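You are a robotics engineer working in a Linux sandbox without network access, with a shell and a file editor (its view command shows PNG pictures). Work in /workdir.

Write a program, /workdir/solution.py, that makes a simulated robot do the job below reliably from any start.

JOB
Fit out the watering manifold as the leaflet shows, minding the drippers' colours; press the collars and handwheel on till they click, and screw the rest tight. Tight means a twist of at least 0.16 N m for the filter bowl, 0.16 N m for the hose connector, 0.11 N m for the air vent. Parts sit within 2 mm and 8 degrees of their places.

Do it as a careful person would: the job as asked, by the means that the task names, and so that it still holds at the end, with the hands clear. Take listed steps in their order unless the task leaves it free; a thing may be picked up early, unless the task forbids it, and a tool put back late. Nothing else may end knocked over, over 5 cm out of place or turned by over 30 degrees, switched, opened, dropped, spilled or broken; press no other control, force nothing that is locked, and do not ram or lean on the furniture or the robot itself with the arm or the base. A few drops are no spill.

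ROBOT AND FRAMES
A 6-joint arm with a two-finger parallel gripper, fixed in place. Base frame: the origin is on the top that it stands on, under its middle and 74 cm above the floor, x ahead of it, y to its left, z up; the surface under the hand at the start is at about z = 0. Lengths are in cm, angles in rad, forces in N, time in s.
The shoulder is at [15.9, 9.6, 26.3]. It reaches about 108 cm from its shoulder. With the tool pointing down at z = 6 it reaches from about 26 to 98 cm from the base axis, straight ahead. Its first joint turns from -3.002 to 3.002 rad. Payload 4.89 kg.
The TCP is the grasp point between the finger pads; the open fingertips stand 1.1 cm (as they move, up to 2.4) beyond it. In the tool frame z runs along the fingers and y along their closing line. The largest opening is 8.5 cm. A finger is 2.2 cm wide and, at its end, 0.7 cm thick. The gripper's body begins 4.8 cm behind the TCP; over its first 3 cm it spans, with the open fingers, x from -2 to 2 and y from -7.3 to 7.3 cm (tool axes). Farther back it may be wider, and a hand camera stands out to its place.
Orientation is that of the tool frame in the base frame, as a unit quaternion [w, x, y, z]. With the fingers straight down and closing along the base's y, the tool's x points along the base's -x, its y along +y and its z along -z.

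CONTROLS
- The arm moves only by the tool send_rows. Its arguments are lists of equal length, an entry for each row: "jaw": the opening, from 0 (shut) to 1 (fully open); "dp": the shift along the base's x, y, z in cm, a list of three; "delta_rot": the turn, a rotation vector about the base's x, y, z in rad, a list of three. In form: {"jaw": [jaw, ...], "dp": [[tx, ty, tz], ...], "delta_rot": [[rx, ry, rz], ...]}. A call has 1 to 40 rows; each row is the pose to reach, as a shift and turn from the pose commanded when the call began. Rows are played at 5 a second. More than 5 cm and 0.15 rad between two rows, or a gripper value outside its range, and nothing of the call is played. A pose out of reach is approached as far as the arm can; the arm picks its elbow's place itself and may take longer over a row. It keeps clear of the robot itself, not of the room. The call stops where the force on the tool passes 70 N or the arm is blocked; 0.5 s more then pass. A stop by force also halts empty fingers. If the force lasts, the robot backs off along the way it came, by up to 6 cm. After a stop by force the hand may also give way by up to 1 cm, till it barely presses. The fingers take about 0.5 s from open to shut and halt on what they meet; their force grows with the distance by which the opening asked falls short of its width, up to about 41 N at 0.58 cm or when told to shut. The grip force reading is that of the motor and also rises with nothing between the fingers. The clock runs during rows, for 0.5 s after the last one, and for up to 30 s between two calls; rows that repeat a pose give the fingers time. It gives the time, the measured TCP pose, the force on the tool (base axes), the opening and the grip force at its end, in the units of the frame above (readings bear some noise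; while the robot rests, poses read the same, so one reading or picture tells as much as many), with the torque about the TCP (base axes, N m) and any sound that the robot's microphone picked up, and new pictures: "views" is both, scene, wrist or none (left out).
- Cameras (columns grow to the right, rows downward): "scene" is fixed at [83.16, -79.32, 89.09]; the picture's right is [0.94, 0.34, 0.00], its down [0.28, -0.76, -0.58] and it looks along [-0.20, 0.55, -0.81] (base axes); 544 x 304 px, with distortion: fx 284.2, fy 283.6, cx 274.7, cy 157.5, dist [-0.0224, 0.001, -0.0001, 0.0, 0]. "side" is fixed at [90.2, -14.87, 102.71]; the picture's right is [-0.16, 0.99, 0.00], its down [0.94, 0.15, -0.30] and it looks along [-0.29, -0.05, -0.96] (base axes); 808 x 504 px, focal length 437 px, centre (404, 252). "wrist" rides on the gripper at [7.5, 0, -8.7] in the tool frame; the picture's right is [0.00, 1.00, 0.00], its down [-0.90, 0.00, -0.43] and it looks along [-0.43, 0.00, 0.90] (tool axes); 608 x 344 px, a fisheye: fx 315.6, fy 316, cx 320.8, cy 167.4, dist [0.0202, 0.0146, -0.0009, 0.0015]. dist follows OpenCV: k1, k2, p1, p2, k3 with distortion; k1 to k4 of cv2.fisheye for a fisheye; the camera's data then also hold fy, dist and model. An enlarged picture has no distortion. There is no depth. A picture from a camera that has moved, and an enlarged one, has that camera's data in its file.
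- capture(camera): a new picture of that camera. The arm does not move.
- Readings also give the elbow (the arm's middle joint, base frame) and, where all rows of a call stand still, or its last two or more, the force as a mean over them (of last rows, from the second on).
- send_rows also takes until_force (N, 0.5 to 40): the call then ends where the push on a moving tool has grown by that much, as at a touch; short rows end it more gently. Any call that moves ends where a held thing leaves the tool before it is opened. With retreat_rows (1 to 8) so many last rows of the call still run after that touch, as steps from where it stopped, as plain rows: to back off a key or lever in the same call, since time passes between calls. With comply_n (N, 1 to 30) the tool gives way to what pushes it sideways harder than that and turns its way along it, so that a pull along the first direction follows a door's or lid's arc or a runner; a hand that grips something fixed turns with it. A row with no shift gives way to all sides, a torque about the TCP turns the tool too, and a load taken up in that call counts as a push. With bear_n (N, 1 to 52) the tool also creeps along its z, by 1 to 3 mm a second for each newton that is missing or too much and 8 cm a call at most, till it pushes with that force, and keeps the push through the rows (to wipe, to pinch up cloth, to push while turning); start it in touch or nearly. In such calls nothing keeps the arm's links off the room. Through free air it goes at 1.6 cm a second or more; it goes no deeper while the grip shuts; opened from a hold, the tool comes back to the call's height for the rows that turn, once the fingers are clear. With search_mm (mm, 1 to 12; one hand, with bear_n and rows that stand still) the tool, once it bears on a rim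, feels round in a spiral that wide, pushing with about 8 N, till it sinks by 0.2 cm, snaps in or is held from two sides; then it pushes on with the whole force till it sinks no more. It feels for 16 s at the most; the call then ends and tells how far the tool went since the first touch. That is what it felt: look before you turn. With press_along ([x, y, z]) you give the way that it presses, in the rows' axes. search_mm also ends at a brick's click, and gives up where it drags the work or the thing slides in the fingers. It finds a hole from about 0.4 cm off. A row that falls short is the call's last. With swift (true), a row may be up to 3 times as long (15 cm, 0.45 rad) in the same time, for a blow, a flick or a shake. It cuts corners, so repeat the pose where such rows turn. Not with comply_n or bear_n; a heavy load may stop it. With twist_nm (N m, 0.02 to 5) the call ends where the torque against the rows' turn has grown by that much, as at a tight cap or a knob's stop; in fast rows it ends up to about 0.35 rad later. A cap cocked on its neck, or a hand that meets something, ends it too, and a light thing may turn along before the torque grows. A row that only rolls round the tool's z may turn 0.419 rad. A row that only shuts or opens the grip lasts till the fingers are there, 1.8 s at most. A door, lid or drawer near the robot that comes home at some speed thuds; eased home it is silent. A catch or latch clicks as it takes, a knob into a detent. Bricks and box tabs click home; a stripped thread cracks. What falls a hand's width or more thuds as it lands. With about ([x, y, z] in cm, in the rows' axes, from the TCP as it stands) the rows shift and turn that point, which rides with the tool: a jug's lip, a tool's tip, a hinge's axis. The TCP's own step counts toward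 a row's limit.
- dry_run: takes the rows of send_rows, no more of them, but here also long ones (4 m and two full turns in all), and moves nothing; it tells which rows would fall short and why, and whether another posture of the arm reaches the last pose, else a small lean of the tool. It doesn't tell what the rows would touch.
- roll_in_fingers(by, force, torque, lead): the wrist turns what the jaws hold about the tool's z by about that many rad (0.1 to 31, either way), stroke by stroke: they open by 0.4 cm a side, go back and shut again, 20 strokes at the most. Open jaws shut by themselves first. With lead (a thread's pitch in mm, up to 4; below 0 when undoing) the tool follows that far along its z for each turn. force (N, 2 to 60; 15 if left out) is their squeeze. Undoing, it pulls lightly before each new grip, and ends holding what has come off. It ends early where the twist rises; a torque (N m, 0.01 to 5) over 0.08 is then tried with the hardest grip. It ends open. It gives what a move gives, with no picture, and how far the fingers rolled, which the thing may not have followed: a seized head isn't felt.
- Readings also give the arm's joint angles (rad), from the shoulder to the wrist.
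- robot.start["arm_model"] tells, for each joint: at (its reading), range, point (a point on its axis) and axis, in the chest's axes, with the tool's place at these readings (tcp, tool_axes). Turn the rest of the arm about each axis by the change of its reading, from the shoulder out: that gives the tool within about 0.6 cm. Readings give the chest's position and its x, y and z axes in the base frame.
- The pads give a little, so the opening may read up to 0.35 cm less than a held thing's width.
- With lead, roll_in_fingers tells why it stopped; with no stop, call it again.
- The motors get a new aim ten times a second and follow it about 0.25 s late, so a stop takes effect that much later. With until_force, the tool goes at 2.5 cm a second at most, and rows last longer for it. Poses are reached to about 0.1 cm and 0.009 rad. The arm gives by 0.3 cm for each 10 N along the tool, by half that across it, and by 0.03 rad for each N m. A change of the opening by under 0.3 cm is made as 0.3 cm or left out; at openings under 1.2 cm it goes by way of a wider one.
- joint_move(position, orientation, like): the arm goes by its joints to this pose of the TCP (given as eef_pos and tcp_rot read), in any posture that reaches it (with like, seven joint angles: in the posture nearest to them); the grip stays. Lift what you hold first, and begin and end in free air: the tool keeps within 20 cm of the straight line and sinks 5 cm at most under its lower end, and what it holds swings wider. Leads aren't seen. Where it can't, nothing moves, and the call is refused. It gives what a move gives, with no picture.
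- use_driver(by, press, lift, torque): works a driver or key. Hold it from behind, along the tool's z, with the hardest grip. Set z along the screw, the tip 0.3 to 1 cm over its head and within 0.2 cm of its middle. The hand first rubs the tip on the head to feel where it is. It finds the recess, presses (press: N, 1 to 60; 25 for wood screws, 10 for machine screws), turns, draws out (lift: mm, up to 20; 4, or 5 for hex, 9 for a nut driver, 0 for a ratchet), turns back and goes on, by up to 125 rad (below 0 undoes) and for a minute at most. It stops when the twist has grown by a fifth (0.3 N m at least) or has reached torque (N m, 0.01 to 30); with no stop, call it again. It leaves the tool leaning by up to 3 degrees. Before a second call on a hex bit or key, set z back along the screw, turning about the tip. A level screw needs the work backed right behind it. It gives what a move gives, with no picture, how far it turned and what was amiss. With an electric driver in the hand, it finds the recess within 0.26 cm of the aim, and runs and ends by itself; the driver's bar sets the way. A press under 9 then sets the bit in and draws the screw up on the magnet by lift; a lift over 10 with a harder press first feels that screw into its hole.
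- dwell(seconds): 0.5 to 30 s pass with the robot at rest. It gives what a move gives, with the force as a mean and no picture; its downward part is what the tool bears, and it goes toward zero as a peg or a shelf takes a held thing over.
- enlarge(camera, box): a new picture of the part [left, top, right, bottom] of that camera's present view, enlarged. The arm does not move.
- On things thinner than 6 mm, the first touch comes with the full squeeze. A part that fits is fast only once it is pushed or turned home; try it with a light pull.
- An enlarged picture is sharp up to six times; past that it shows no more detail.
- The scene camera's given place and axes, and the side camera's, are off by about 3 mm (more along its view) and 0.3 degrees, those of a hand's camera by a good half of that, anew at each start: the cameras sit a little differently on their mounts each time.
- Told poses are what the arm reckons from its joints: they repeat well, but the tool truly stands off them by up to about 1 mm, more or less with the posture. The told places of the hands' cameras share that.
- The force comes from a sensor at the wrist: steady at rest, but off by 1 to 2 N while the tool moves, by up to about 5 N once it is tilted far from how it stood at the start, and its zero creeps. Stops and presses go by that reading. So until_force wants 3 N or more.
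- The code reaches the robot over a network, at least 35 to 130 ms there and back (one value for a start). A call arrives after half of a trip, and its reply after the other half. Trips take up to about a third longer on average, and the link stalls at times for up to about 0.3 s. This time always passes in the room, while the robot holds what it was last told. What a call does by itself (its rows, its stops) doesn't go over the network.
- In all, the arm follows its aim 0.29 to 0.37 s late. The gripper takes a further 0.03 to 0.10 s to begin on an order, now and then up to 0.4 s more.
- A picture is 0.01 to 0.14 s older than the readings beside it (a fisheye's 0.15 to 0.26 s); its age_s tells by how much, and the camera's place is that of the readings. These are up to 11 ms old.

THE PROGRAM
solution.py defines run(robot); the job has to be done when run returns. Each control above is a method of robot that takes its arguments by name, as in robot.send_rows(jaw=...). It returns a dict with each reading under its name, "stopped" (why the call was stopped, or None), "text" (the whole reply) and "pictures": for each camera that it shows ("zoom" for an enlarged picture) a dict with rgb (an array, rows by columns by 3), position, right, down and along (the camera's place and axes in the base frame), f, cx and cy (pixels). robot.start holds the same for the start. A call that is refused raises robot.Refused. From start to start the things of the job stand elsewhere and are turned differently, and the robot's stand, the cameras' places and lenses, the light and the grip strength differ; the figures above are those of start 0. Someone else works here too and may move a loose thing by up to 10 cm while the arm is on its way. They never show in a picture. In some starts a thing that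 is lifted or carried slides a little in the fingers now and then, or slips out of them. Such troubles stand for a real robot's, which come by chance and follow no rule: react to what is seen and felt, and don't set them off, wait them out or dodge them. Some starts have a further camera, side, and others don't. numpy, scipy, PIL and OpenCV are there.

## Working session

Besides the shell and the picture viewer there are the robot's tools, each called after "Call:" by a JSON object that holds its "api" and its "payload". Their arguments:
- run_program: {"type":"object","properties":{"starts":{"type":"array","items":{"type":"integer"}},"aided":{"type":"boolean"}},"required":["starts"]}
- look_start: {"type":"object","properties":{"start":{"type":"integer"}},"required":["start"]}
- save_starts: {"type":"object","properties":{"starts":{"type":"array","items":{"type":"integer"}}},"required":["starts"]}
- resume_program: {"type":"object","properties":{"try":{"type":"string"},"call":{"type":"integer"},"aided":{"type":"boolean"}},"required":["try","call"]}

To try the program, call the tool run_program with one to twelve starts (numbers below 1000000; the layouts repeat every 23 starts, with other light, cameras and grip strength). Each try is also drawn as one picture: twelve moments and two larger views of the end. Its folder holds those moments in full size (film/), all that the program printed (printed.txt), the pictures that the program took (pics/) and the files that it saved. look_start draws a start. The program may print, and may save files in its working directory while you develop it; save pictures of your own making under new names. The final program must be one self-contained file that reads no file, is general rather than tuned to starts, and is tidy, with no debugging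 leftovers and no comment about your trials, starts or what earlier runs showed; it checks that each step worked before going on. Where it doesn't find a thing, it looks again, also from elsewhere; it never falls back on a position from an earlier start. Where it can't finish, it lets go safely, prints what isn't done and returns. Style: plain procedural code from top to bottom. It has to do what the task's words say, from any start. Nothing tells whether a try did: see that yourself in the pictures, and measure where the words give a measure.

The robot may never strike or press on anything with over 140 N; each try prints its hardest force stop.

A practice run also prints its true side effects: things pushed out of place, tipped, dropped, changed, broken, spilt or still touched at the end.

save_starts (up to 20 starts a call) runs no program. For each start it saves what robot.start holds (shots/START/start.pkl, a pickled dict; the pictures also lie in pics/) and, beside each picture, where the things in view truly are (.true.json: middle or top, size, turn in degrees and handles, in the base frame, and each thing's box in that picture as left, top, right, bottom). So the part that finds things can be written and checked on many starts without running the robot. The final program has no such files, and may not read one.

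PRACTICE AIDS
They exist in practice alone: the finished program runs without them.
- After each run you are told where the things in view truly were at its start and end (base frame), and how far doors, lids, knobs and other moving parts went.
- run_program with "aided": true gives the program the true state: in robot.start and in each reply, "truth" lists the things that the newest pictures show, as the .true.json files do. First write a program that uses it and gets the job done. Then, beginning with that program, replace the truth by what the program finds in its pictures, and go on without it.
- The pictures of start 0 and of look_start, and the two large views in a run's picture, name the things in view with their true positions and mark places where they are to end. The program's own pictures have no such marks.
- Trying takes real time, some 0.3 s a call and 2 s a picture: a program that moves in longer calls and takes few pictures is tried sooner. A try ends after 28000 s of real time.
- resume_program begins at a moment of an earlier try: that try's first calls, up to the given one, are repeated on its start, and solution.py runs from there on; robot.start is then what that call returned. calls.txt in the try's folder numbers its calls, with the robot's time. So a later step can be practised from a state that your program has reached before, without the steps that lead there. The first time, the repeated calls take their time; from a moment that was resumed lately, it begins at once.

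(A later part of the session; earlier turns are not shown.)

Call:
{"api": "run_program", "payload": {"starts": [1090,1091,1092,1093,1094,1095,1096,1097,1098,1099,1100,1101]}}

```text
start 1090: the program ran to its end; ended at 1062 s after 591 calls; force stops 0; side effects: none; picture: runs/073_start1090/film.png
truly, at the start (base frame, cm): watering manifold middle [69.2, -27.3, 3.4], turned -27.0 degrees; blue dripper middle [49.3, -0.3, 2.7], turned -65.0 degrees; yellow dripper middle [47.6, 3.5, 2.7], turned -65.0 degrees; red dripper middle [45.8, 7.3, 2.7], turned -65.0 degrees; red dripper middle [49.8, 9.1, 2.7], turned -65.0 degrees; blue dripper middle [53.3, 1.5, 2.7], turned -65.0 degrees; yellow dripper middle [51.6, 5.3, 2.7], turned -65.0 degrees; filter seal middle [75.9, -49.0, 0.4], turned -67.0 degrees; filter screen middle [84.0, -38.5, 2.5], turned -71.0 degrees; locking collar middle [32.4, -16.9, 0.8], turned -20.0 degrees; locking collar middle [38.2, -13.9, 0.8], turned -74.0 degrees; locking collar middle [46.1, -23.8, 0.8], turned -75.0 degrees; locking collar middle [37.8, -5.4, 0.8], turned -42.0 degrees; locking collar middle [59.0, -7.9, 0.8], turned -58.0 degrees; locking collar middle [46.2, -9.7, 0.8], turned -51.0 degrees; filter bowl middle [101.6, -34.7, 3.9], turned -64.0 degrees
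truly, at the end (base frame, cm): watering manifold middle [69.1, -27.3, 3.4], turned -27.0 degrees; blue dripper middle [58.2, -25.5, 5.7], turned -93.0 degrees; yellow dripper middle [76.9, -35.1, 5.7], turned -92.0 degrees; red dripper middle [69.5, -31.3, 5.7], turned -93.0 degrees; red dripper middle [65.7, -29.4, 5.7], turned -93.0 degrees; blue dripper middle [73.2, -33.2, 5.7], turned -93.0 degrees; yellow dripper middle [62.0, -27.4, 5.7], turned -92.0 degrees; filter seal middle [73.6, -24.9, 5.2], turned -49.0 degrees; filter screen middle [73.6, -24.9, 7.9], turned -68.0 degrees; locking collar middle [76.9, -35.1, 4.6], turned -1.0 degrees; locking collar middle [65.7, -29.4, 4.6], turned -70.0 degrees; locking collar middle [58.2, -25.5, 4.6], turned -70.0 degrees; locking collar middle [73.2, -33.2, 4.6], turned -39.0 degrees; locking collar middle [69.5, -31.3, 4.6], turned -70.0 degrees; locking collar middle [62.0, -27.5, 4.6], turned -64.0 degrees; filter bowl middle [73.5, -24.8, 7.5], turned 5.0 degrees
The manifold is fitted out.

start 1091: the program ran to its end; ended at 1072 s after 582 calls; force stops 0; side effects: none; picture: runs/073_start1091/film.png
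truly, at the start (base frame, cm): watering manifold middle [33.8, 6.6, 3.4], turned -55.0 degrees; blue dripper middle [18.2, 34.0, 2.7], turned -73.0 degrees; yellow dripper middle [16.9, 38.0, 2.7], turned -73.0 degrees; red dripper middle [15.7, 42.0, 2.7], turned -73.0 degrees; red dripper middle [19.9, 43.3, 2.7], turned -73.0 degrees; blue dripper middle [22.4, 35.3, 2.7], turned -73.0 degrees; yellow dripper middle [21.1, 39.3, 2.7], turned -73.0 degrees; filter seal middle [38.2, -18.3, 0.4], turned -18.0 degrees; filter screen middle [55.1, -2.0, 2.5], turned -49.0 degrees; locking collar middle [-1.7, 28.2, 0.8], turned -29.0 degrees; locking collar middle [0.9, 22.0, 0.8], turned -76.0 degrees; locking collar middle [19.6, 20.0, 0.8], turned -48.0 degrees; locking collar middle [11.7, 47.2, 0.8], turned -63.0 degrees; locking collar middle [11.1, 21.2, 0.8], turned -24.0 degrees; locking collar middle [24.7, 26.1, 0.8], turned -58.0 degrees; filter bowl middle [67.8, -4.0, 3.9], turned -68.0 degrees
truly, at the end (base frame, cm): watering manifold middle [33.8, 6.6, 3.4], turned -55.0 degrees; blue dripper middle [34.6, -0.5, 5.7], turned -144.0 degrees; yellow dripper middle [37.0, -3.9, 5.7], turned -158.0 degrees; red dripper middle [32.2, 2.9, 5.7], turned -158.0 degrees; red dripper middle [29.8, 6.4, 5.7], turned 37.0 degrees; blue dripper middle [25.0, 13.3, 5.7], turned -128.0 degrees; yellow dripper middle [27.4, 9.8, 5.7], turned 52.0 degrees; filter seal middle [38.8, 6.8, 5.2], turned 13.0 degrees; filter screen middle [38.9, 6.8, 7.9], turned -44.0 degrees; locking collar middle [29.8, 6.4, 4.6], turned -114.0 degrees; locking collar middle [37.1, -3.9, 4.6], turned -176.0 degrees; locking collar middle [32.2, 2.9, 4.6], turned -74.0 degrees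; locking collar middle [25.0, 13.2, 4.6], turned -124.0 degrees; locking collar middle [34.7, -0.5, 4.6], turned -64.0 degrees; locking collar middle [27.4, 9.8, 4.6], turned -83.0 degrees; filter bowl middle [38.9, 6.7, 7.5], turned -62.0 degrees
The manifold is fitted out.

start 1092: the program ran to its end; ended at 1011 s after 565 calls; force stops 0; side effects: none; picture: runs/073_start1092/film.png
truly, at the start (base frame, cm): watering manifold middle [39.0, 8.8, 3.4], turned -41.0 degrees; blue dripper middle [19.7, 32.3, 2.7], turned -43.0 degrees; yellow dripper middle [16.6, 35.2, 2.7], turned -43.0 degrees; red dripper middle [13.6, 38.1, 2.7], turned -43.0 degrees; red dripper middle [16.6, 41.3, 2.7], turned -43.0 degrees; blue dripper middle [22.7, 35.6, 2.7], turned -43.0 degrees; yellow dripper middle [19.6, 38.4, 2.7], turned -43.0 degrees; filter seal middle [32.2, -15.3, 0.4], turned -59.0 degrees; filter screen middle [58.0, 8.7, 2.5], turned -9.0 degrees; locking collar middle [0.7, 17.7, 0.8], turned -19.0 degrees; locking collar middle [4.5, 26.5, 0.8], turned -69.0 degrees; locking collar middle [19.1, 16.8, 0.8], turned -34.0 degrees; locking collar middle [5.0, 39.1, 0.8], turned -23.0 degrees; locking collar middle [7.2, 32.6, 0.8], turned -55.0 degrees; locking collar middle [27.8, 23.2, 0.8], turned -79.0 degrees; filter bowl middle [66.8, 2.6, 3.9], turned -37.0 degrees
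truly, at the end (base frame, cm): watering manifold middle [39.0, 8.8, 3.4], turned -41.0 degrees; blue dripper middle [41.5, 2.1, 5.7], turned -100.0 degrees; yellow dripper middle [44.7, -0.7, 5.7], turned -114.0 degrees; red dripper middle [38.3, 4.9, 5.7], turned -116.0 degrees; red dripper middle [35.2, 7.6, 5.7], turned -114.0 degrees; blue dripper middle [28.8, 13.2, 5.7], turned -84.0 degrees; yellow dripper middle [32.0, 10.4, 5.7], turned -100.0 degrees; filter seal middle [43.9, 10.2, 5.2], turned -11.0 degrees; filter screen middle [43.9, 10.2, 7.9], turned -6.0 degrees; locking collar middle [44.7, -0.7, 4.6], turned -143.0 degrees; locking collar middle [38.4, 4.9, 4.6], turned -151.0 degrees; locking collar middle [41.6, 2.1, 4.6], turned -76.0 degrees; locking collar middle [28.9, 13.1, 4.6], turned -97.0 degrees; locking collar middle [35.2, 7.6, 4.6], turned -128.0 degrees; locking collar middle [32.0, 10.4, 4.6], turned -104.0 degrees; filter bowl middle [43.9, 10.1, 7.5], turned -32.0 degrees
The manifold is fitted out.

start 1093: the program ran to its end; ended at 1050 s after 574 calls; force stops 0; side effects: none; picture: runs/073_start1093/film.png
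truly, at the start (base frame, cm): watering manifold middle [35.4, 9.2, 3.4], turned -46.0 degrees; blue dripper middle [22.2, 27.3, 2.7], turned -41.0 degrees; yellow dripper middle [19.0, 30.1, 2.7], turned -41.0 degrees; red dripper middle [15.8, 32.9, 2.7], turned -41.0 degrees; red dripper middle [18.7, 36.2, 2.7], turned -41.0 degrees; blue dripper middle [25.0, 30.6, 2.7], turned -41.0 degrees; yellow dripper middle [21.9, 33.4, 2.7], turned -41.0 degrees; filter seal middle [36.8, -11.5, 0.4], turned -69.0 degrees; filter screen middle [59.3, -3.8, 2.5], turned -73.0 degrees; locking collar middle [-1.2, 33.5, 0.8], turned -34.0 degrees; locking collar middle [2.0, 26.2, 0.8], turned -80.0 degrees; locking collar middle [8.3, 19.6, 0.8], turned -20.0 degrees; locking collar middle [5.5, 36.2, 0.8], turned -24.0 degrees; locking collar middle [16.8, 23.0, 0.8], turned -48.0 degrees; locking collar middle [10.9, 15.4, 0.8], turned -48.0 degrees; filter bowl middle [63.0, 3.9, 3.9], turned -60.0 degrees
truly, at the end (base frame, cm): watering manifold middle [35.4, 9.2, 3.4], turned -47.0 degrees; blue dripper middle [37.3, 2.3, 5.7], turned -103.0 degrees; yellow dripper middle [40.1, -0.8, 5.7], turned -103.0 degrees; red dripper middle [34.4, 5.3, 5.7], turned -103.0 degrees; red dripper middle [31.5, 8.3, 5.7], turned -103.0 degrees; blue dripper middle [25.7, 14.5, 5.7], turned -73.0 degrees; yellow dripper middle [28.6, 11.4, 5.7], turned -88.0 degrees; filter seal middle [40.4, 10.1, 5.2], turned -26.0 degrees; filter screen middle [40.5, 10.0, 7.9], turned -60.0 degrees; locking collar middle [28.6, 11.4, 4.6], turned -96.0 degrees; locking collar middle [34.4, 5.3, 4.6], turned -171.0 degrees; locking collar middle [37.3, 2.3, 4.6], turned -96.0 degrees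; locking collar middle [25.8, 14.5, 4.6], turned -56.0 degrees; locking collar middle [31.5, 8.4, 4.6], turned -113.0 degrees; locking collar middle [40.2, -0.8, 4.6], turned -140.0 degrees; filter bowl middle [40.4, 10.0, 7.5], turned -56.0 degrees
Setback: the fingers have not closed on the collar.
The manifold is fitted out.

start 1094: the program ran to its end; ended at 1106 s after 603 calls; force stops 0; side effects: none; picture: runs/073_start1094/film.png
truly, at the start (base frame, cm): watering manifold middle [66.5, -30.4, 3.4], turned -32.0 degrees; blue dripper middle [56.7, 1.6, 2.7], turned -18.0 degrees; yellow dripper middle [52.7, 2.9, 2.7], turned -18.0 degrees; red dripper middle [48.7, 4.2, 2.7], turned -18.0 degrees; red dripper middle [50.1, 8.4, 2.7], turned -18.0 degrees; blue dripper middle [58.0, 5.8, 2.7], turned -18.0 degrees; yellow dripper middle [54.0, 7.1, 2.7], turned -18.0 degrees; filter seal middle [85.5, -47.5, 0.4], turned -66.0 degrees; filter screen middle [96.4, -31.1, 2.5], turned -39.0 degrees; locking collar middle [35.6, -2.6, 0.8], turned -52.0 degrees; locking collar middle [50.8, -16.5, 0.8], turned -73.0 degrees; locking collar middle [43.7, -30.6, 0.8], turned -26.0 degrees; locking collar middle [37.9, 2.4, 0.8], turned -57.0 degrees; locking collar middle [42.8, -11.9, 0.8], turned -12.0 degrees; locking collar middle [48.0, -6.2, 0.8], turned -27.0 degrees; filter bowl middle [95.8, -42.4, 3.9], turned -41.0 degrees
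truly, at the end (base frame, cm): watering manifold middle [66.5, -30.4, 3.4], turned -32.0 degrees; blue dripper middle [55.7, -27.9, 5.7], turned -50.0 degrees; yellow dripper middle [59.3, -30.1, 5.7], turned -50.0 degrees; red dripper middle [66.5, -34.5, 5.7], turned -50.0 degrees; red dripper middle [62.9, -32.3, 5.7], turned -50.0 degrees; blue dripper middle [70.0, -36.6, 5.7], turned -49.0 degrees; yellow dripper middle [73.6, -38.9, 5.7], turned -49.0 degrees; filter seal middle [71.1, -28.4, 5.2], turned -62.0 degrees; filter screen middle [71.1, -28.3, 7.9], turned 0.0 degrees; locking collar middle [73.7, -38.8, 4.6], turned 128.0 degrees; locking collar middle [62.9, -32.2, 4.6], turned -74.0 degrees; locking collar middle [59.3, -30.0, 4.6], turned -29.0 degrees; locking collar middle [70.1, -36.6, 4.6], turned -74.0 degrees; locking collar middle [66.5, -34.4, 4.6], turned -4.0 degrees; locking collar middle [55.8, -27.8, 4.6], turned -43.0 degrees; filter bowl middle [71.1, -28.3, 7.5], turned -40.0 degrees
The manifold is fitted out.

start 1095: the program ran to its end; ended at 1142 s after 604 calls; force stops 0; side effects: none; picture: runs/073_start1095/film.png
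truly, at the start (base frame, cm): watering manifold middle [71.2, -25.7, 3.4], turned -38.0 degrees; blue dripper middle [50.9, -2.4, 2.7], turned -58.0 degrees; yellow dripper middle [48.6, 1.2, 2.7], turned -58.0 degrees; red dripper middle [46.4, 4.7, 2.7], turned -58.0 degrees; red dripper middle [50.1, 7.1, 2.7], turned -58.0 degrees; blue dripper middle [54.6, 0.0, 2.7], turned -58.0 degrees; yellow dripper middle [52.3, 3.5, 2.7], turned -58.0 degrees; filter seal middle [82.4, -52.2, 0.4], turned -73.0 degrees; filter screen middle [91.8, -27.9, 2.5], turned -39.0 degrees; locking collar middle [28.9, -10.0, 0.8], turned -42.0 degrees; locking collar middle [37.7, -21.2, 0.8], turned -74.0 degrees; locking collar middle [43.5, -30.4, 0.8], turned -6.0 degrees; locking collar middle [37.1, -7.9, 0.8], turned -25.0 degrees; locking collar middle [50.6, -13.0, 0.8], turned -31.0 degrees; locking collar middle [47.0, -22.0, 0.8], turned -37.0 degrees; filter bowl middle [100.6, -35.1, 3.9], turned -17.0 degrees
truly, at the end (base frame, cm): watering manifold middle [71.1, -25.7, 3.4], turned -38.0 degrees; blue dripper middle [60.7, -22.0, 5.7], turned -66.0 degrees; yellow dripper middle [64.0, -24.6, 5.7], turned -81.0 degrees; red dripper middle [70.7, -29.7, 5.7], turned -79.0 degrees; red dripper middle [67.3, -27.1, 5.7], turned -81.0 degrees; blue dripper middle [74.0, -32.3, 5.7], turned -80.0 degrees; yellow dripper middle [77.3, -34.8, 5.7], turned -80.0 degrees; filter seal middle [76.0, -24.1, 5.2], turned -68.0 degrees; filter screen middle [75.9, -24.1, 7.9], turned -47.0 degrees; locking collar middle [77.4, -34.8, 4.6], turned 171.0 degrees; locking collar middle [70.7, -29.7, 4.6], turned -44.0 degrees; locking collar middle [67.4, -27.1, 4.6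], turned 15.0 degrees; locking collar middle [74.0, -32.2, 4.6], turned -9.0 degrees; locking collar middle [64.1, -24.5, 4.6], turned -45.0 degrees; locking collar middle [60.7, -22.0, 4.6], turned -62.0 degrees; filter bowl middle [75.9, -24.1, 7.5], turned -12.0 degrees
Setback: the fingers have not closed on the collar.
The manifold is fitted out.

start 1096: the program ran to its end; ended at 1396 s after 740 calls; force stops 0; side effects: none; picture: runs/073_start1096/film.png
truly, at the start (base frame, cm): watering manifold middle [32.2, -2.1, 3.4], turned -90.0 degrees; blue dripper middle [37.8, 31.8, 2.7], turned -102.0 degrees; yellow dripper middle [38.6, 35.9, 2.7], turned -102.0 degrees; red dripper middle [39.5, 40.0, 2.7], turned -102.0 degrees; red dripper middle [43.8, 39.1, 2.7], turned -102.0 degrees; blue dripper middle [42.1, 30.9, 2.7], turned -102.0 degrees; yellow dripper middle [43.0, 35.0, 2.7], turned -102.0 degrees; filter seal middle [18.1, -11.5, 0.4], turned -61.0 degrees; filter screen middle [40.7, -20.4, 2.5], turned -92.0 degrees; locking collar middle [19.4, 43.3, 0.8], turned -70.0 degrees; locking collar middle [11.9, 26.7, 0.8], turned -86.0 degrees; locking collar middle [22.0, 19.9, 0.8], turned -75.0 degrees; locking collar middle [26.2, 44.1, 0.8], turned -81.0 degrees; locking collar middle [17.0, 23.6, 0.8], turned -86.0 degrees; locking collar middle [28.7, 21.1, 0.8], turned -68.0 degrees; filter bowl middle [37.8, -32.1, 3.9], turned -118.0 degrees
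truly, at the end (base frame, cm): watering manifold middle [32.6, -1.9, 3.4], turned -90.0 degrees; blue dripper middle [29.2, 8.6, 5.7], turned -146.0 degrees; yellow dripper middle [29.2, 4.3, 5.7], turned -161.0 degrees; red dripper middle [29.3, 0.2, 5.7], turned -155.0 degrees; red dripper middle [29.2, -4.0, 5.7], turned -176.0 degrees; blue dripper middle [29.3, -8.2, 5.7], turned 56.0 degrees; yellow dripper middle [29.3, -12.4, 5.7], turned 169.0 degrees; filter screen middle [36.9, -4.7, 7.9], turned -77.0 degrees; locking collar middle [29.2, 4.4, 4.6], turned -161.0 degrees; locking collar middle [29.3, -8.2, 4.6], turned 169.0 degrees; locking collar middle [29.3, -4.0, 4.6], turned -145.0 degrees; locking collar middle [29.2, 8.6, 4.6], turned -154.0 degrees; locking collar middle [29.3, -12.4, 4.6], turned -176.0 degrees; locking collar middle [29.2, 0.2, 4.6], turned -127.0 degrees; filter bowl middle [36.9, -4.7, 7.5], turned -82.0 degrees; hose connector middle [36.6, 8.6, 5.8], turned -30.0 degrees
Setback: the red dripper has left the fingers.
The manifold is fitted out.

start 1097: the program ran to its end; ended at 1109 s after 609 calls; force stops 0; side effects: none; picture: runs/073_start1097/film.png
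truly, at the start (base frame, cm): watering manifold middle [72.0, -26.3, 3.4], turned -48.0 degrees; blue dripper middle [52.4, 2.9, 2.7], turned -68.0 degrees; yellow dripper middle [50.8, 6.7, 2.7], turned -68.0 degrees; red dripper middle [49.2, 10.6, 2.7], turned -68.0 degrees; red dripper middle [53.2, 12.3, 2.7], turned -68.0 degrees; blue dripper middle [56.5, 4.5, 2.7], turned -68.0 degrees; yellow dripper middle [54.8, 8.4, 2.7], turned -68.0 degrees; filter seal middle [69.0, -46.0, 0.4], turned -65.0 degrees; filter screen middle [93.2, -40.6, 2.5], turned -13.0 degrees; locking collar middle [32.9, -14.1, 0.8], turned -34.0 degrees; locking collar middle [39.1, -17.4, 0.8], turned -70.0 degrees; locking collar middle [59.6, -12.0, 0.8], turned -48.0 degrees; locking collar middle [36.5, -7.2, 0.8], turned -40.0 degrees; locking collar middle [50.9, -14.6, 0.8], turned -40.0 degrees; locking collar middle [45.5, -16.9, 0.8], turned -36.0 degrees; filter bowl middle [99.8, -44.8, 3.9], turned -15.0 degrees
truly, at the end (base frame, cm): watering manifold middle [72.0, -26.3, 3.4], turned -48.0 degrees; blue dripper middle [62.4, -20.8, 5.7], turned -86.0 degrees; yellow dripper middle [65.2, -23.9, 5.7], turned -86.0 degrees; red dripper middle [68.1, -27.0, 5.7], turned -101.0 degrees; red dripper middle [70.9, -30.2, 5.7], turned -101.0 degrees; blue dripper middle [73.7, -33.3, 5.7], turned -101.0 degrees; yellow dripper middle [76.5, -36.4, 5.7], turned -101.0 degrees; filter seal middle [77.0, -25.7, 5.2], turned -49.0 degrees; filter screen middle [77.0, -25.6, 7.9], turned -12.0 degrees; locking collar middle [76.5, -36.4, 4.6], turned -12.0 degrees; locking collar middle [68.1, -27.0, 4.6], turned -50.0 degrees; locking collar middle [70.9, -30.2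, 4.6], turned -51.0 degrees; locking collar middle [73.7, -33.3, 4.6], turned -47.0 degrees; locking collar middle [65.2, -23.9, 4.6], turned -46.0 degrees; locking collar middle [62.4, -20.8, 4.6], turned -24.0 degrees; filter bowl middle [77.0, -25.6, 7.5], turned -28.0 degrees
The manifold is fitted out.

start 1098: the program ran to its end; ended at 1255 s after 666 calls; force stops 0; side effects: none; picture: runs/073_start1098/film.png
truly, at the start (base frame, cm): watering manifold middle [69.0, -27.8, 3.4], turned -69.0 degrees; blue dripper middle [53.1, 5.1, 2.7], turned -72.0 degrees; yellow dripper middle [51.8, 9.1, 2.7], turned -72.0 degrees; red dripper middle [50.5, 13.1, 2.7], turned -72.0 degrees; red dripper middle [54.7, 14.4, 2.7], turned -72.0 degrees; blue dripper middle [57.3, 6.4, 2.7], turned -72.0 degrees; yellow dripper middle [56.0, 10.4, 2.7], turned -72.0 degrees; filter seal middle [78.0, -49.2, 0.4], turned -59.0 degrees; filter screen middle [91.8, -46.9, 2.5], turned -79.0 degrees; locking collar middle [35.9, -15.8, 0.8], turned -66.0 degrees; locking collar middle [50.0, -16.0, 0.8], turned -51.0 degrees; locking collar middle [55.3, -6.3, 0.8], turned -73.0 degrees; locking collar middle [37.4, -6.3, 0.8], turned -23.0 degrees; locking collar middle [33.9, -9.9, 0.8], turned -53.0 degrees; locking collar middle [43.4, -19.4, 0.8], turned -47.0 degrees; filter bowl middle [97.6, -41.2, 3.9], turned -37.0 degrees
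truly, at the end (base frame, cm): watering manifold middle [69.0, -27.8, 3.4], turned -69.0 degrees; blue dripper middle [62.1, -19.1, 5.7], turned -96.0 degrees; yellow dripper middle [63.5, -23.0, 5.7], turned -97.0 degrees; red dripper middle [65.0, -27.0, 5.7], turned -111.0 degrees; red dripper middle [66.5, -30.9, 5.7], turned -112.0 degrees; blue dripper middle [68.0, -34.8, 5.7], turned -112.0 degrees; yellow dripper middle [69.6, -38.7, 5.7], turned -111.0 degrees; filter seal middle [74.0, -28.9, 5.2], turned -54.0 degrees; filter screen middle [73.9, -28.9, 7.9], turned -79.0 degrees; locking collar middle [66.5, -30.9, 4.6], turned -60.0 degrees; locking collar middle [63.6, -23.1, 4.6], turned -44.0 degrees; locking collar middle [65.0, -27.0, 4.6], turned -81.0 degrees; locking collar middle [68.0, -34.9, 4.6], turned -27.0 degrees; locking collar middle [69.5, -38.8, 4.6], turned 133.0 degrees; locking collar middle [62.1, -19.2, 4.6], turned -32.0 degrees; filter bowl middle [73.9, -28.9, 7.5], turned -33.0 degrees
The manifold is fitted out.

start 1099: the program ran to its end; ended at 1302 s after 675 calls; force stops 0; side effects: none; picture: runs/073_start1099/film.png
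truly, at the start (base frame, cm): watering manifold middle [36.8, 5.1, 3.4], turned -50.0 degrees; blue dripper middle [26.1, 41.5, 2.7], turned -42.0 degrees; yellow dripper middle [22.9, 44.3, 2.7], turned -42.0 degrees; red dripper middle [19.8, 47.1, 2.7], turned -42.0 degrees; red dripper middle [22.7, 50.4, 2.7], turned -42.0 degrees; blue dripper middle [29.0, 44.7, 2.7], turned -42.0 degrees; yellow dripper middle [25.9, 47.6, 2.7], turned -42.0 degrees; filter seal middle [35.4, -17.0, 0.4], turned -44.0 degrees; filter screen middle [55.3, 2.8, 2.5], turned -58.0 degrees; locking collar middle [-5.8, 23.8, 0.8], turned -9.0 degrees; locking collar middle [19.6, 28.6, 0.8], turned -61.0 degrees; locking collar middle [11.8, 19.9, 0.8], turned -73.0 degrees; locking collar middle [1.5, 36.7, 0.8], turned -12.0 degrees; locking collar middle [3.2, 26.3, 0.8], turned -15.0 degrees; locking collar middle [20.0, 36.1, 0.8], turned -41.0 degrees; filter bowl middle [63.4, -7.4, 3.9], turned -84.0 degrees
truly, at the end (base frame, cm): watering manifold middle [36.9, 5.2, 3.4], turned -50.0 degrees; blue dripper middle [27.6, 11.0, 5.7], turned 84.0 degrees; yellow dripper middle [30.2, 7.8, 5.7], turned 57.0 degrees; red dripper middle [35.7, 1.4, 5.7], turned -129.0 degrees; red dripper middle [32.9, 4.6, 5.7], turned -122.0 degrees; blue dripper middle [38.3, -1.9, 5.7], turned -122.0 degrees; yellow dripper middle [41.0, -5.0, 5.7], turned -122.0 degrees; filter seal middle [41.9, 5.8, 5.2], turned -5.0 degrees; filter screen middle [41.9, 5.8, 7.9], turned -54.0 degrees; locking collar middle [38.3, -1.8, 4.6], turned -118.0 degrees; locking collar middle [32.9, 4.6, 4.6], turned -53.0 degrees; locking collar middle [41.0, -5.1, 4.6], turned -153.0 degrees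; locking collar middle [30.2, 7.8, 4.6], turned -107.0 degrees; locking collar middle [35.6, 1.4, 4.6], turned -95.0 degrees; locking collar middle [27.5, 11.0, 4.6], turned -114.0 degrees; filter bowl middle [41.9, 5.7, 7.5], turned -65.0 degrees
Setback: the red dripper has slid in the fingers.
Setback: the collar has left the fingers.
The manifold is fitted out.

start 1100: the program ran to its end; ended at 1107 s after 599 calls; force stops 0; side effects: none; picture: runs/073_start1100/film.png
truly, at the start (base frame, cm): watering manifold middle [32.7, 11.1, 3.4], turned -61.0 degrees; blue dripper middle [20.6, 30.7, 2.7], turned -48.0 degrees; yellow dripper middle [17.8, 33.8, 2.7], turned -48.0 degrees; red dripper middle [15.0, 36.9, 2.7], turned -48.0 degrees; red dripper middle [18.3, 39.9, 2.7], turned -48.0 degrees; blue dripper middle [23.9, 33.7, 2.7], turned -48.0 degrees; yellow dripper middle [21.1, 36.8, 2.7], turned -48.0 degrees; filter seal middle [41.5, -11.2, 0.4], turned -59.0 degrees; filter screen middle [53.1, 2.2, 2.5], turned -71.0 degrees; locking collar middle [6.3, 41.7, 0.8], turned -57.0 degrees; locking collar middle [13.8, 25.1, 0.8], turned -40.0 degrees; locking collar middle [-3.0, 16.9, 0.8], turned -33.0 degrees; locking collar middle [14.3, 45.4, 0.8], turned -56.0 degrees; locking collar middle [3.9, 23.7, 0.8], turned -26.0 degrees; locking collar middle [8.4, 28.7, 0.8], turned -6.0 degrees; filter bowl middle [60.5, -7.6, 3.9], turned -14.0 degrees
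truly, at the end (base frame, cm): watering manifold middle [33.0, 11.4, 3.4], turned -60.0 degrees; blue dripper middle [33.3, 4.3, 5.7], turned -108.0 degrees; yellow dripper middle [35.4, 0.6, 5.7], turned -123.0 degrees; red dripper middle [31.2, 7.9, 5.7], turned -124.0 degrees; red dripper middle [29.0, 11.6, 5.7], turned -107.0 degrees; blue dripper middle [24.8, 18.8, 5.7], turned -78.0 degrees; yellow dripper middle [26.9, 15.2, 5.7], turned -93.0 degrees; filter seal middle [38.1, 11.1, 5.2], turned -21.0 degrees; filter screen middle [38.1, 11.1, 7.9], turned -56.0 degrees; locking collar middle [26.9, 15.1, 4.6], turned -129.0 degrees; locking collar middle [31.2, 7.9, 4.6], turned -100.0 degrees; locking collar middle [35.4, 0.6, 4.6], turned -151.0 degrees; locking collar middle [24.8, 18.8, 4.6], turned 82.0 degrees; locking collar middle [33.3, 4.3, 4.6], turned -91.0 degrees; locking collar middle [29.0, 11.5, 4.6], turned -73.0 degrees; filter bowl middle [38.1, 11.1, 7.5], turned 4.0 degrees
Setback: the fingers have not closed on the collar.
The manifold is fitted out.

start 1101: the program ran to its end; ended at 1187 s after 650 calls; force stops 0; side effects: none; picture: runs/073_start1101/film.png
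truly, at the start (base frame, cm): watering manifold middle [72.7, -28.5, 3.4], turned -56.0 degrees; blue dripper middle [62.7, 4.3, 2.7], turned -35.0 degrees; yellow dripper middle [59.3, 6.7, 2.7], turned -35.0 degrees; red dripper middle [55.8, 9.0, 2.7], turned -35.0 degrees; red dripper middle [58.3, 12.7, 2.7], turned -35.0 degrees; blue dripper middle [65.2, 7.9, 2.7], turned -35.0 degrees; yellow dripper middle [61.8, 10.3, 2.7], turned -35.0 degrees; filter seal middle [68.6, -44.1, 0.4], turned -80.0 degrees; filter screen middle [95.2, -36.9, 2.5], turned -44.0 degrees; locking collar middle [28.1, -16.0, 0.8], turned -44.0 degrees; locking collar middle [49.7, -15.0, 0.8], turned -58.0 degrees; locking collar middle [56.8, -8.1, 0.8], turned -55.0 degrees; locking collar middle [32.4, -8.3, 0.8], turned -71.0 degrees; locking collar middle [48.4, 2.4, 0.8], turned -59.0 degrees; locking collar middle [55.9, 0.6, 0.8], turned -82.0 degrees; filter bowl middle [99.5, -44.3, 3.9], turned -12.0 degrees
truly, at the end (base frame, cm): watering manifold middle [72.7, -28.5, 3.4], turned -55.0 degrees; blue dripper middle [63.9, -21.8, 5.7], turned -60.0 degrees; yellow dripper middle [66.3, -25.3, 5.7], turned -60.0 degrees; red dripper middle [68.7, -28.8, 5.7], turned -60.0 degrees; red dripper middle [71.0, -32.2, 5.7], turned -75.0 degrees; blue dripper middle [73.4, -35.6, 5.7], turned -58.0 degrees; yellow dripper middle [75.8, -39.1, 5.7], turned -75.0 degrees; filter seal middle [77.8, -28.5, 5.2], turned -58.0 degrees; filter screen middle [77.8, -28.5, 7.9], turned -45.0 degrees; locking collar middle [75.8, -39.1, 4.6], turned 155.0 degrees; locking collar middle [66.3, -25.3, 4.6], turned -61.0 degrees; locking collar middle [71.1, -32.2, 4.6],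 turned -64.0 degrees; locking collar middle [73.5, -35.6, 4.6], turned 117.0 degrees; locking collar middle [63.9, -21.8, 4.6], turned -70.0 degrees; locking collar middle [68.7, -28.7, 4.6], turned -133.0 degrees; filter bowl middle [77.7, -28.4, 7.5], turned -4.0 degrees
The manifold is fitted out.
```

```bash
cd /workdir && python3 t31.py 073 && ls runs/073_start1096 runs/073_start1096/film && ls runs/073_start1096/pics | tail -30; cat t31.py
```

```text
runs/073_start1096:
calls.txt
film
film.png
pics
printed.txt
solution.py

runs/073_start1096/film:
00_0s.png
01_38s.png
02_80s.png
03_134s.png
04_204s.png
05_289s.png
06_404s.png
07_571s.png
08_744s.png
09_983s.png
10_1173s.png
11_1396s.png
741_zoom.json
741_zoom.png
746_wrist.json
746_wrist.png
747_zoom.json
747_zoom.png
753_wrist.json
753_wrist.png
755_wrist.json
755_wrist.png
756_zoom.json
756_zoom.png
763_wrist.json
763_wrist.png
764_zoom.json
764_zoom.png
768_wrist.json
768_wrist.png
769_zoom.json
769_zoom.png
778_wrist.json
778_wrist.png
779_zoom.json
779_zoom.png
793_wrist.json
793_wrist.png
794_zoom.json
794_zoom.png
798_wrist.json
798_wrist.png
import glob,cv2,numpy as np,sys
ims=[]
for d in sorted(glob.glob(f'runs/{sys.argv[1]}_*')):
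    f=sorted(glob.glob(d+'/pics/*_wrist.png'),key=lambda f:int(f.split('/')[-1].split('_')[0]))[-1]
    im=cv2.imread(f); h,w=im.shape[:2]
    c=cv2.resize(im[20:280,190:450],(480,480),interpolation=cv2.INTER_CUBIC)
    cv2.putText(c,d.split('start')[1]+' '+f.split('/')[-1][:4],(5,22),0,0.7,(255,0,255),2); ims.append(c)
cv2.imwrite('pics/end_'+sys.argv[1]+'.png',np.vstack([np.hstack(ims[i:i+4]) for i in range(0,12,4)]))
```

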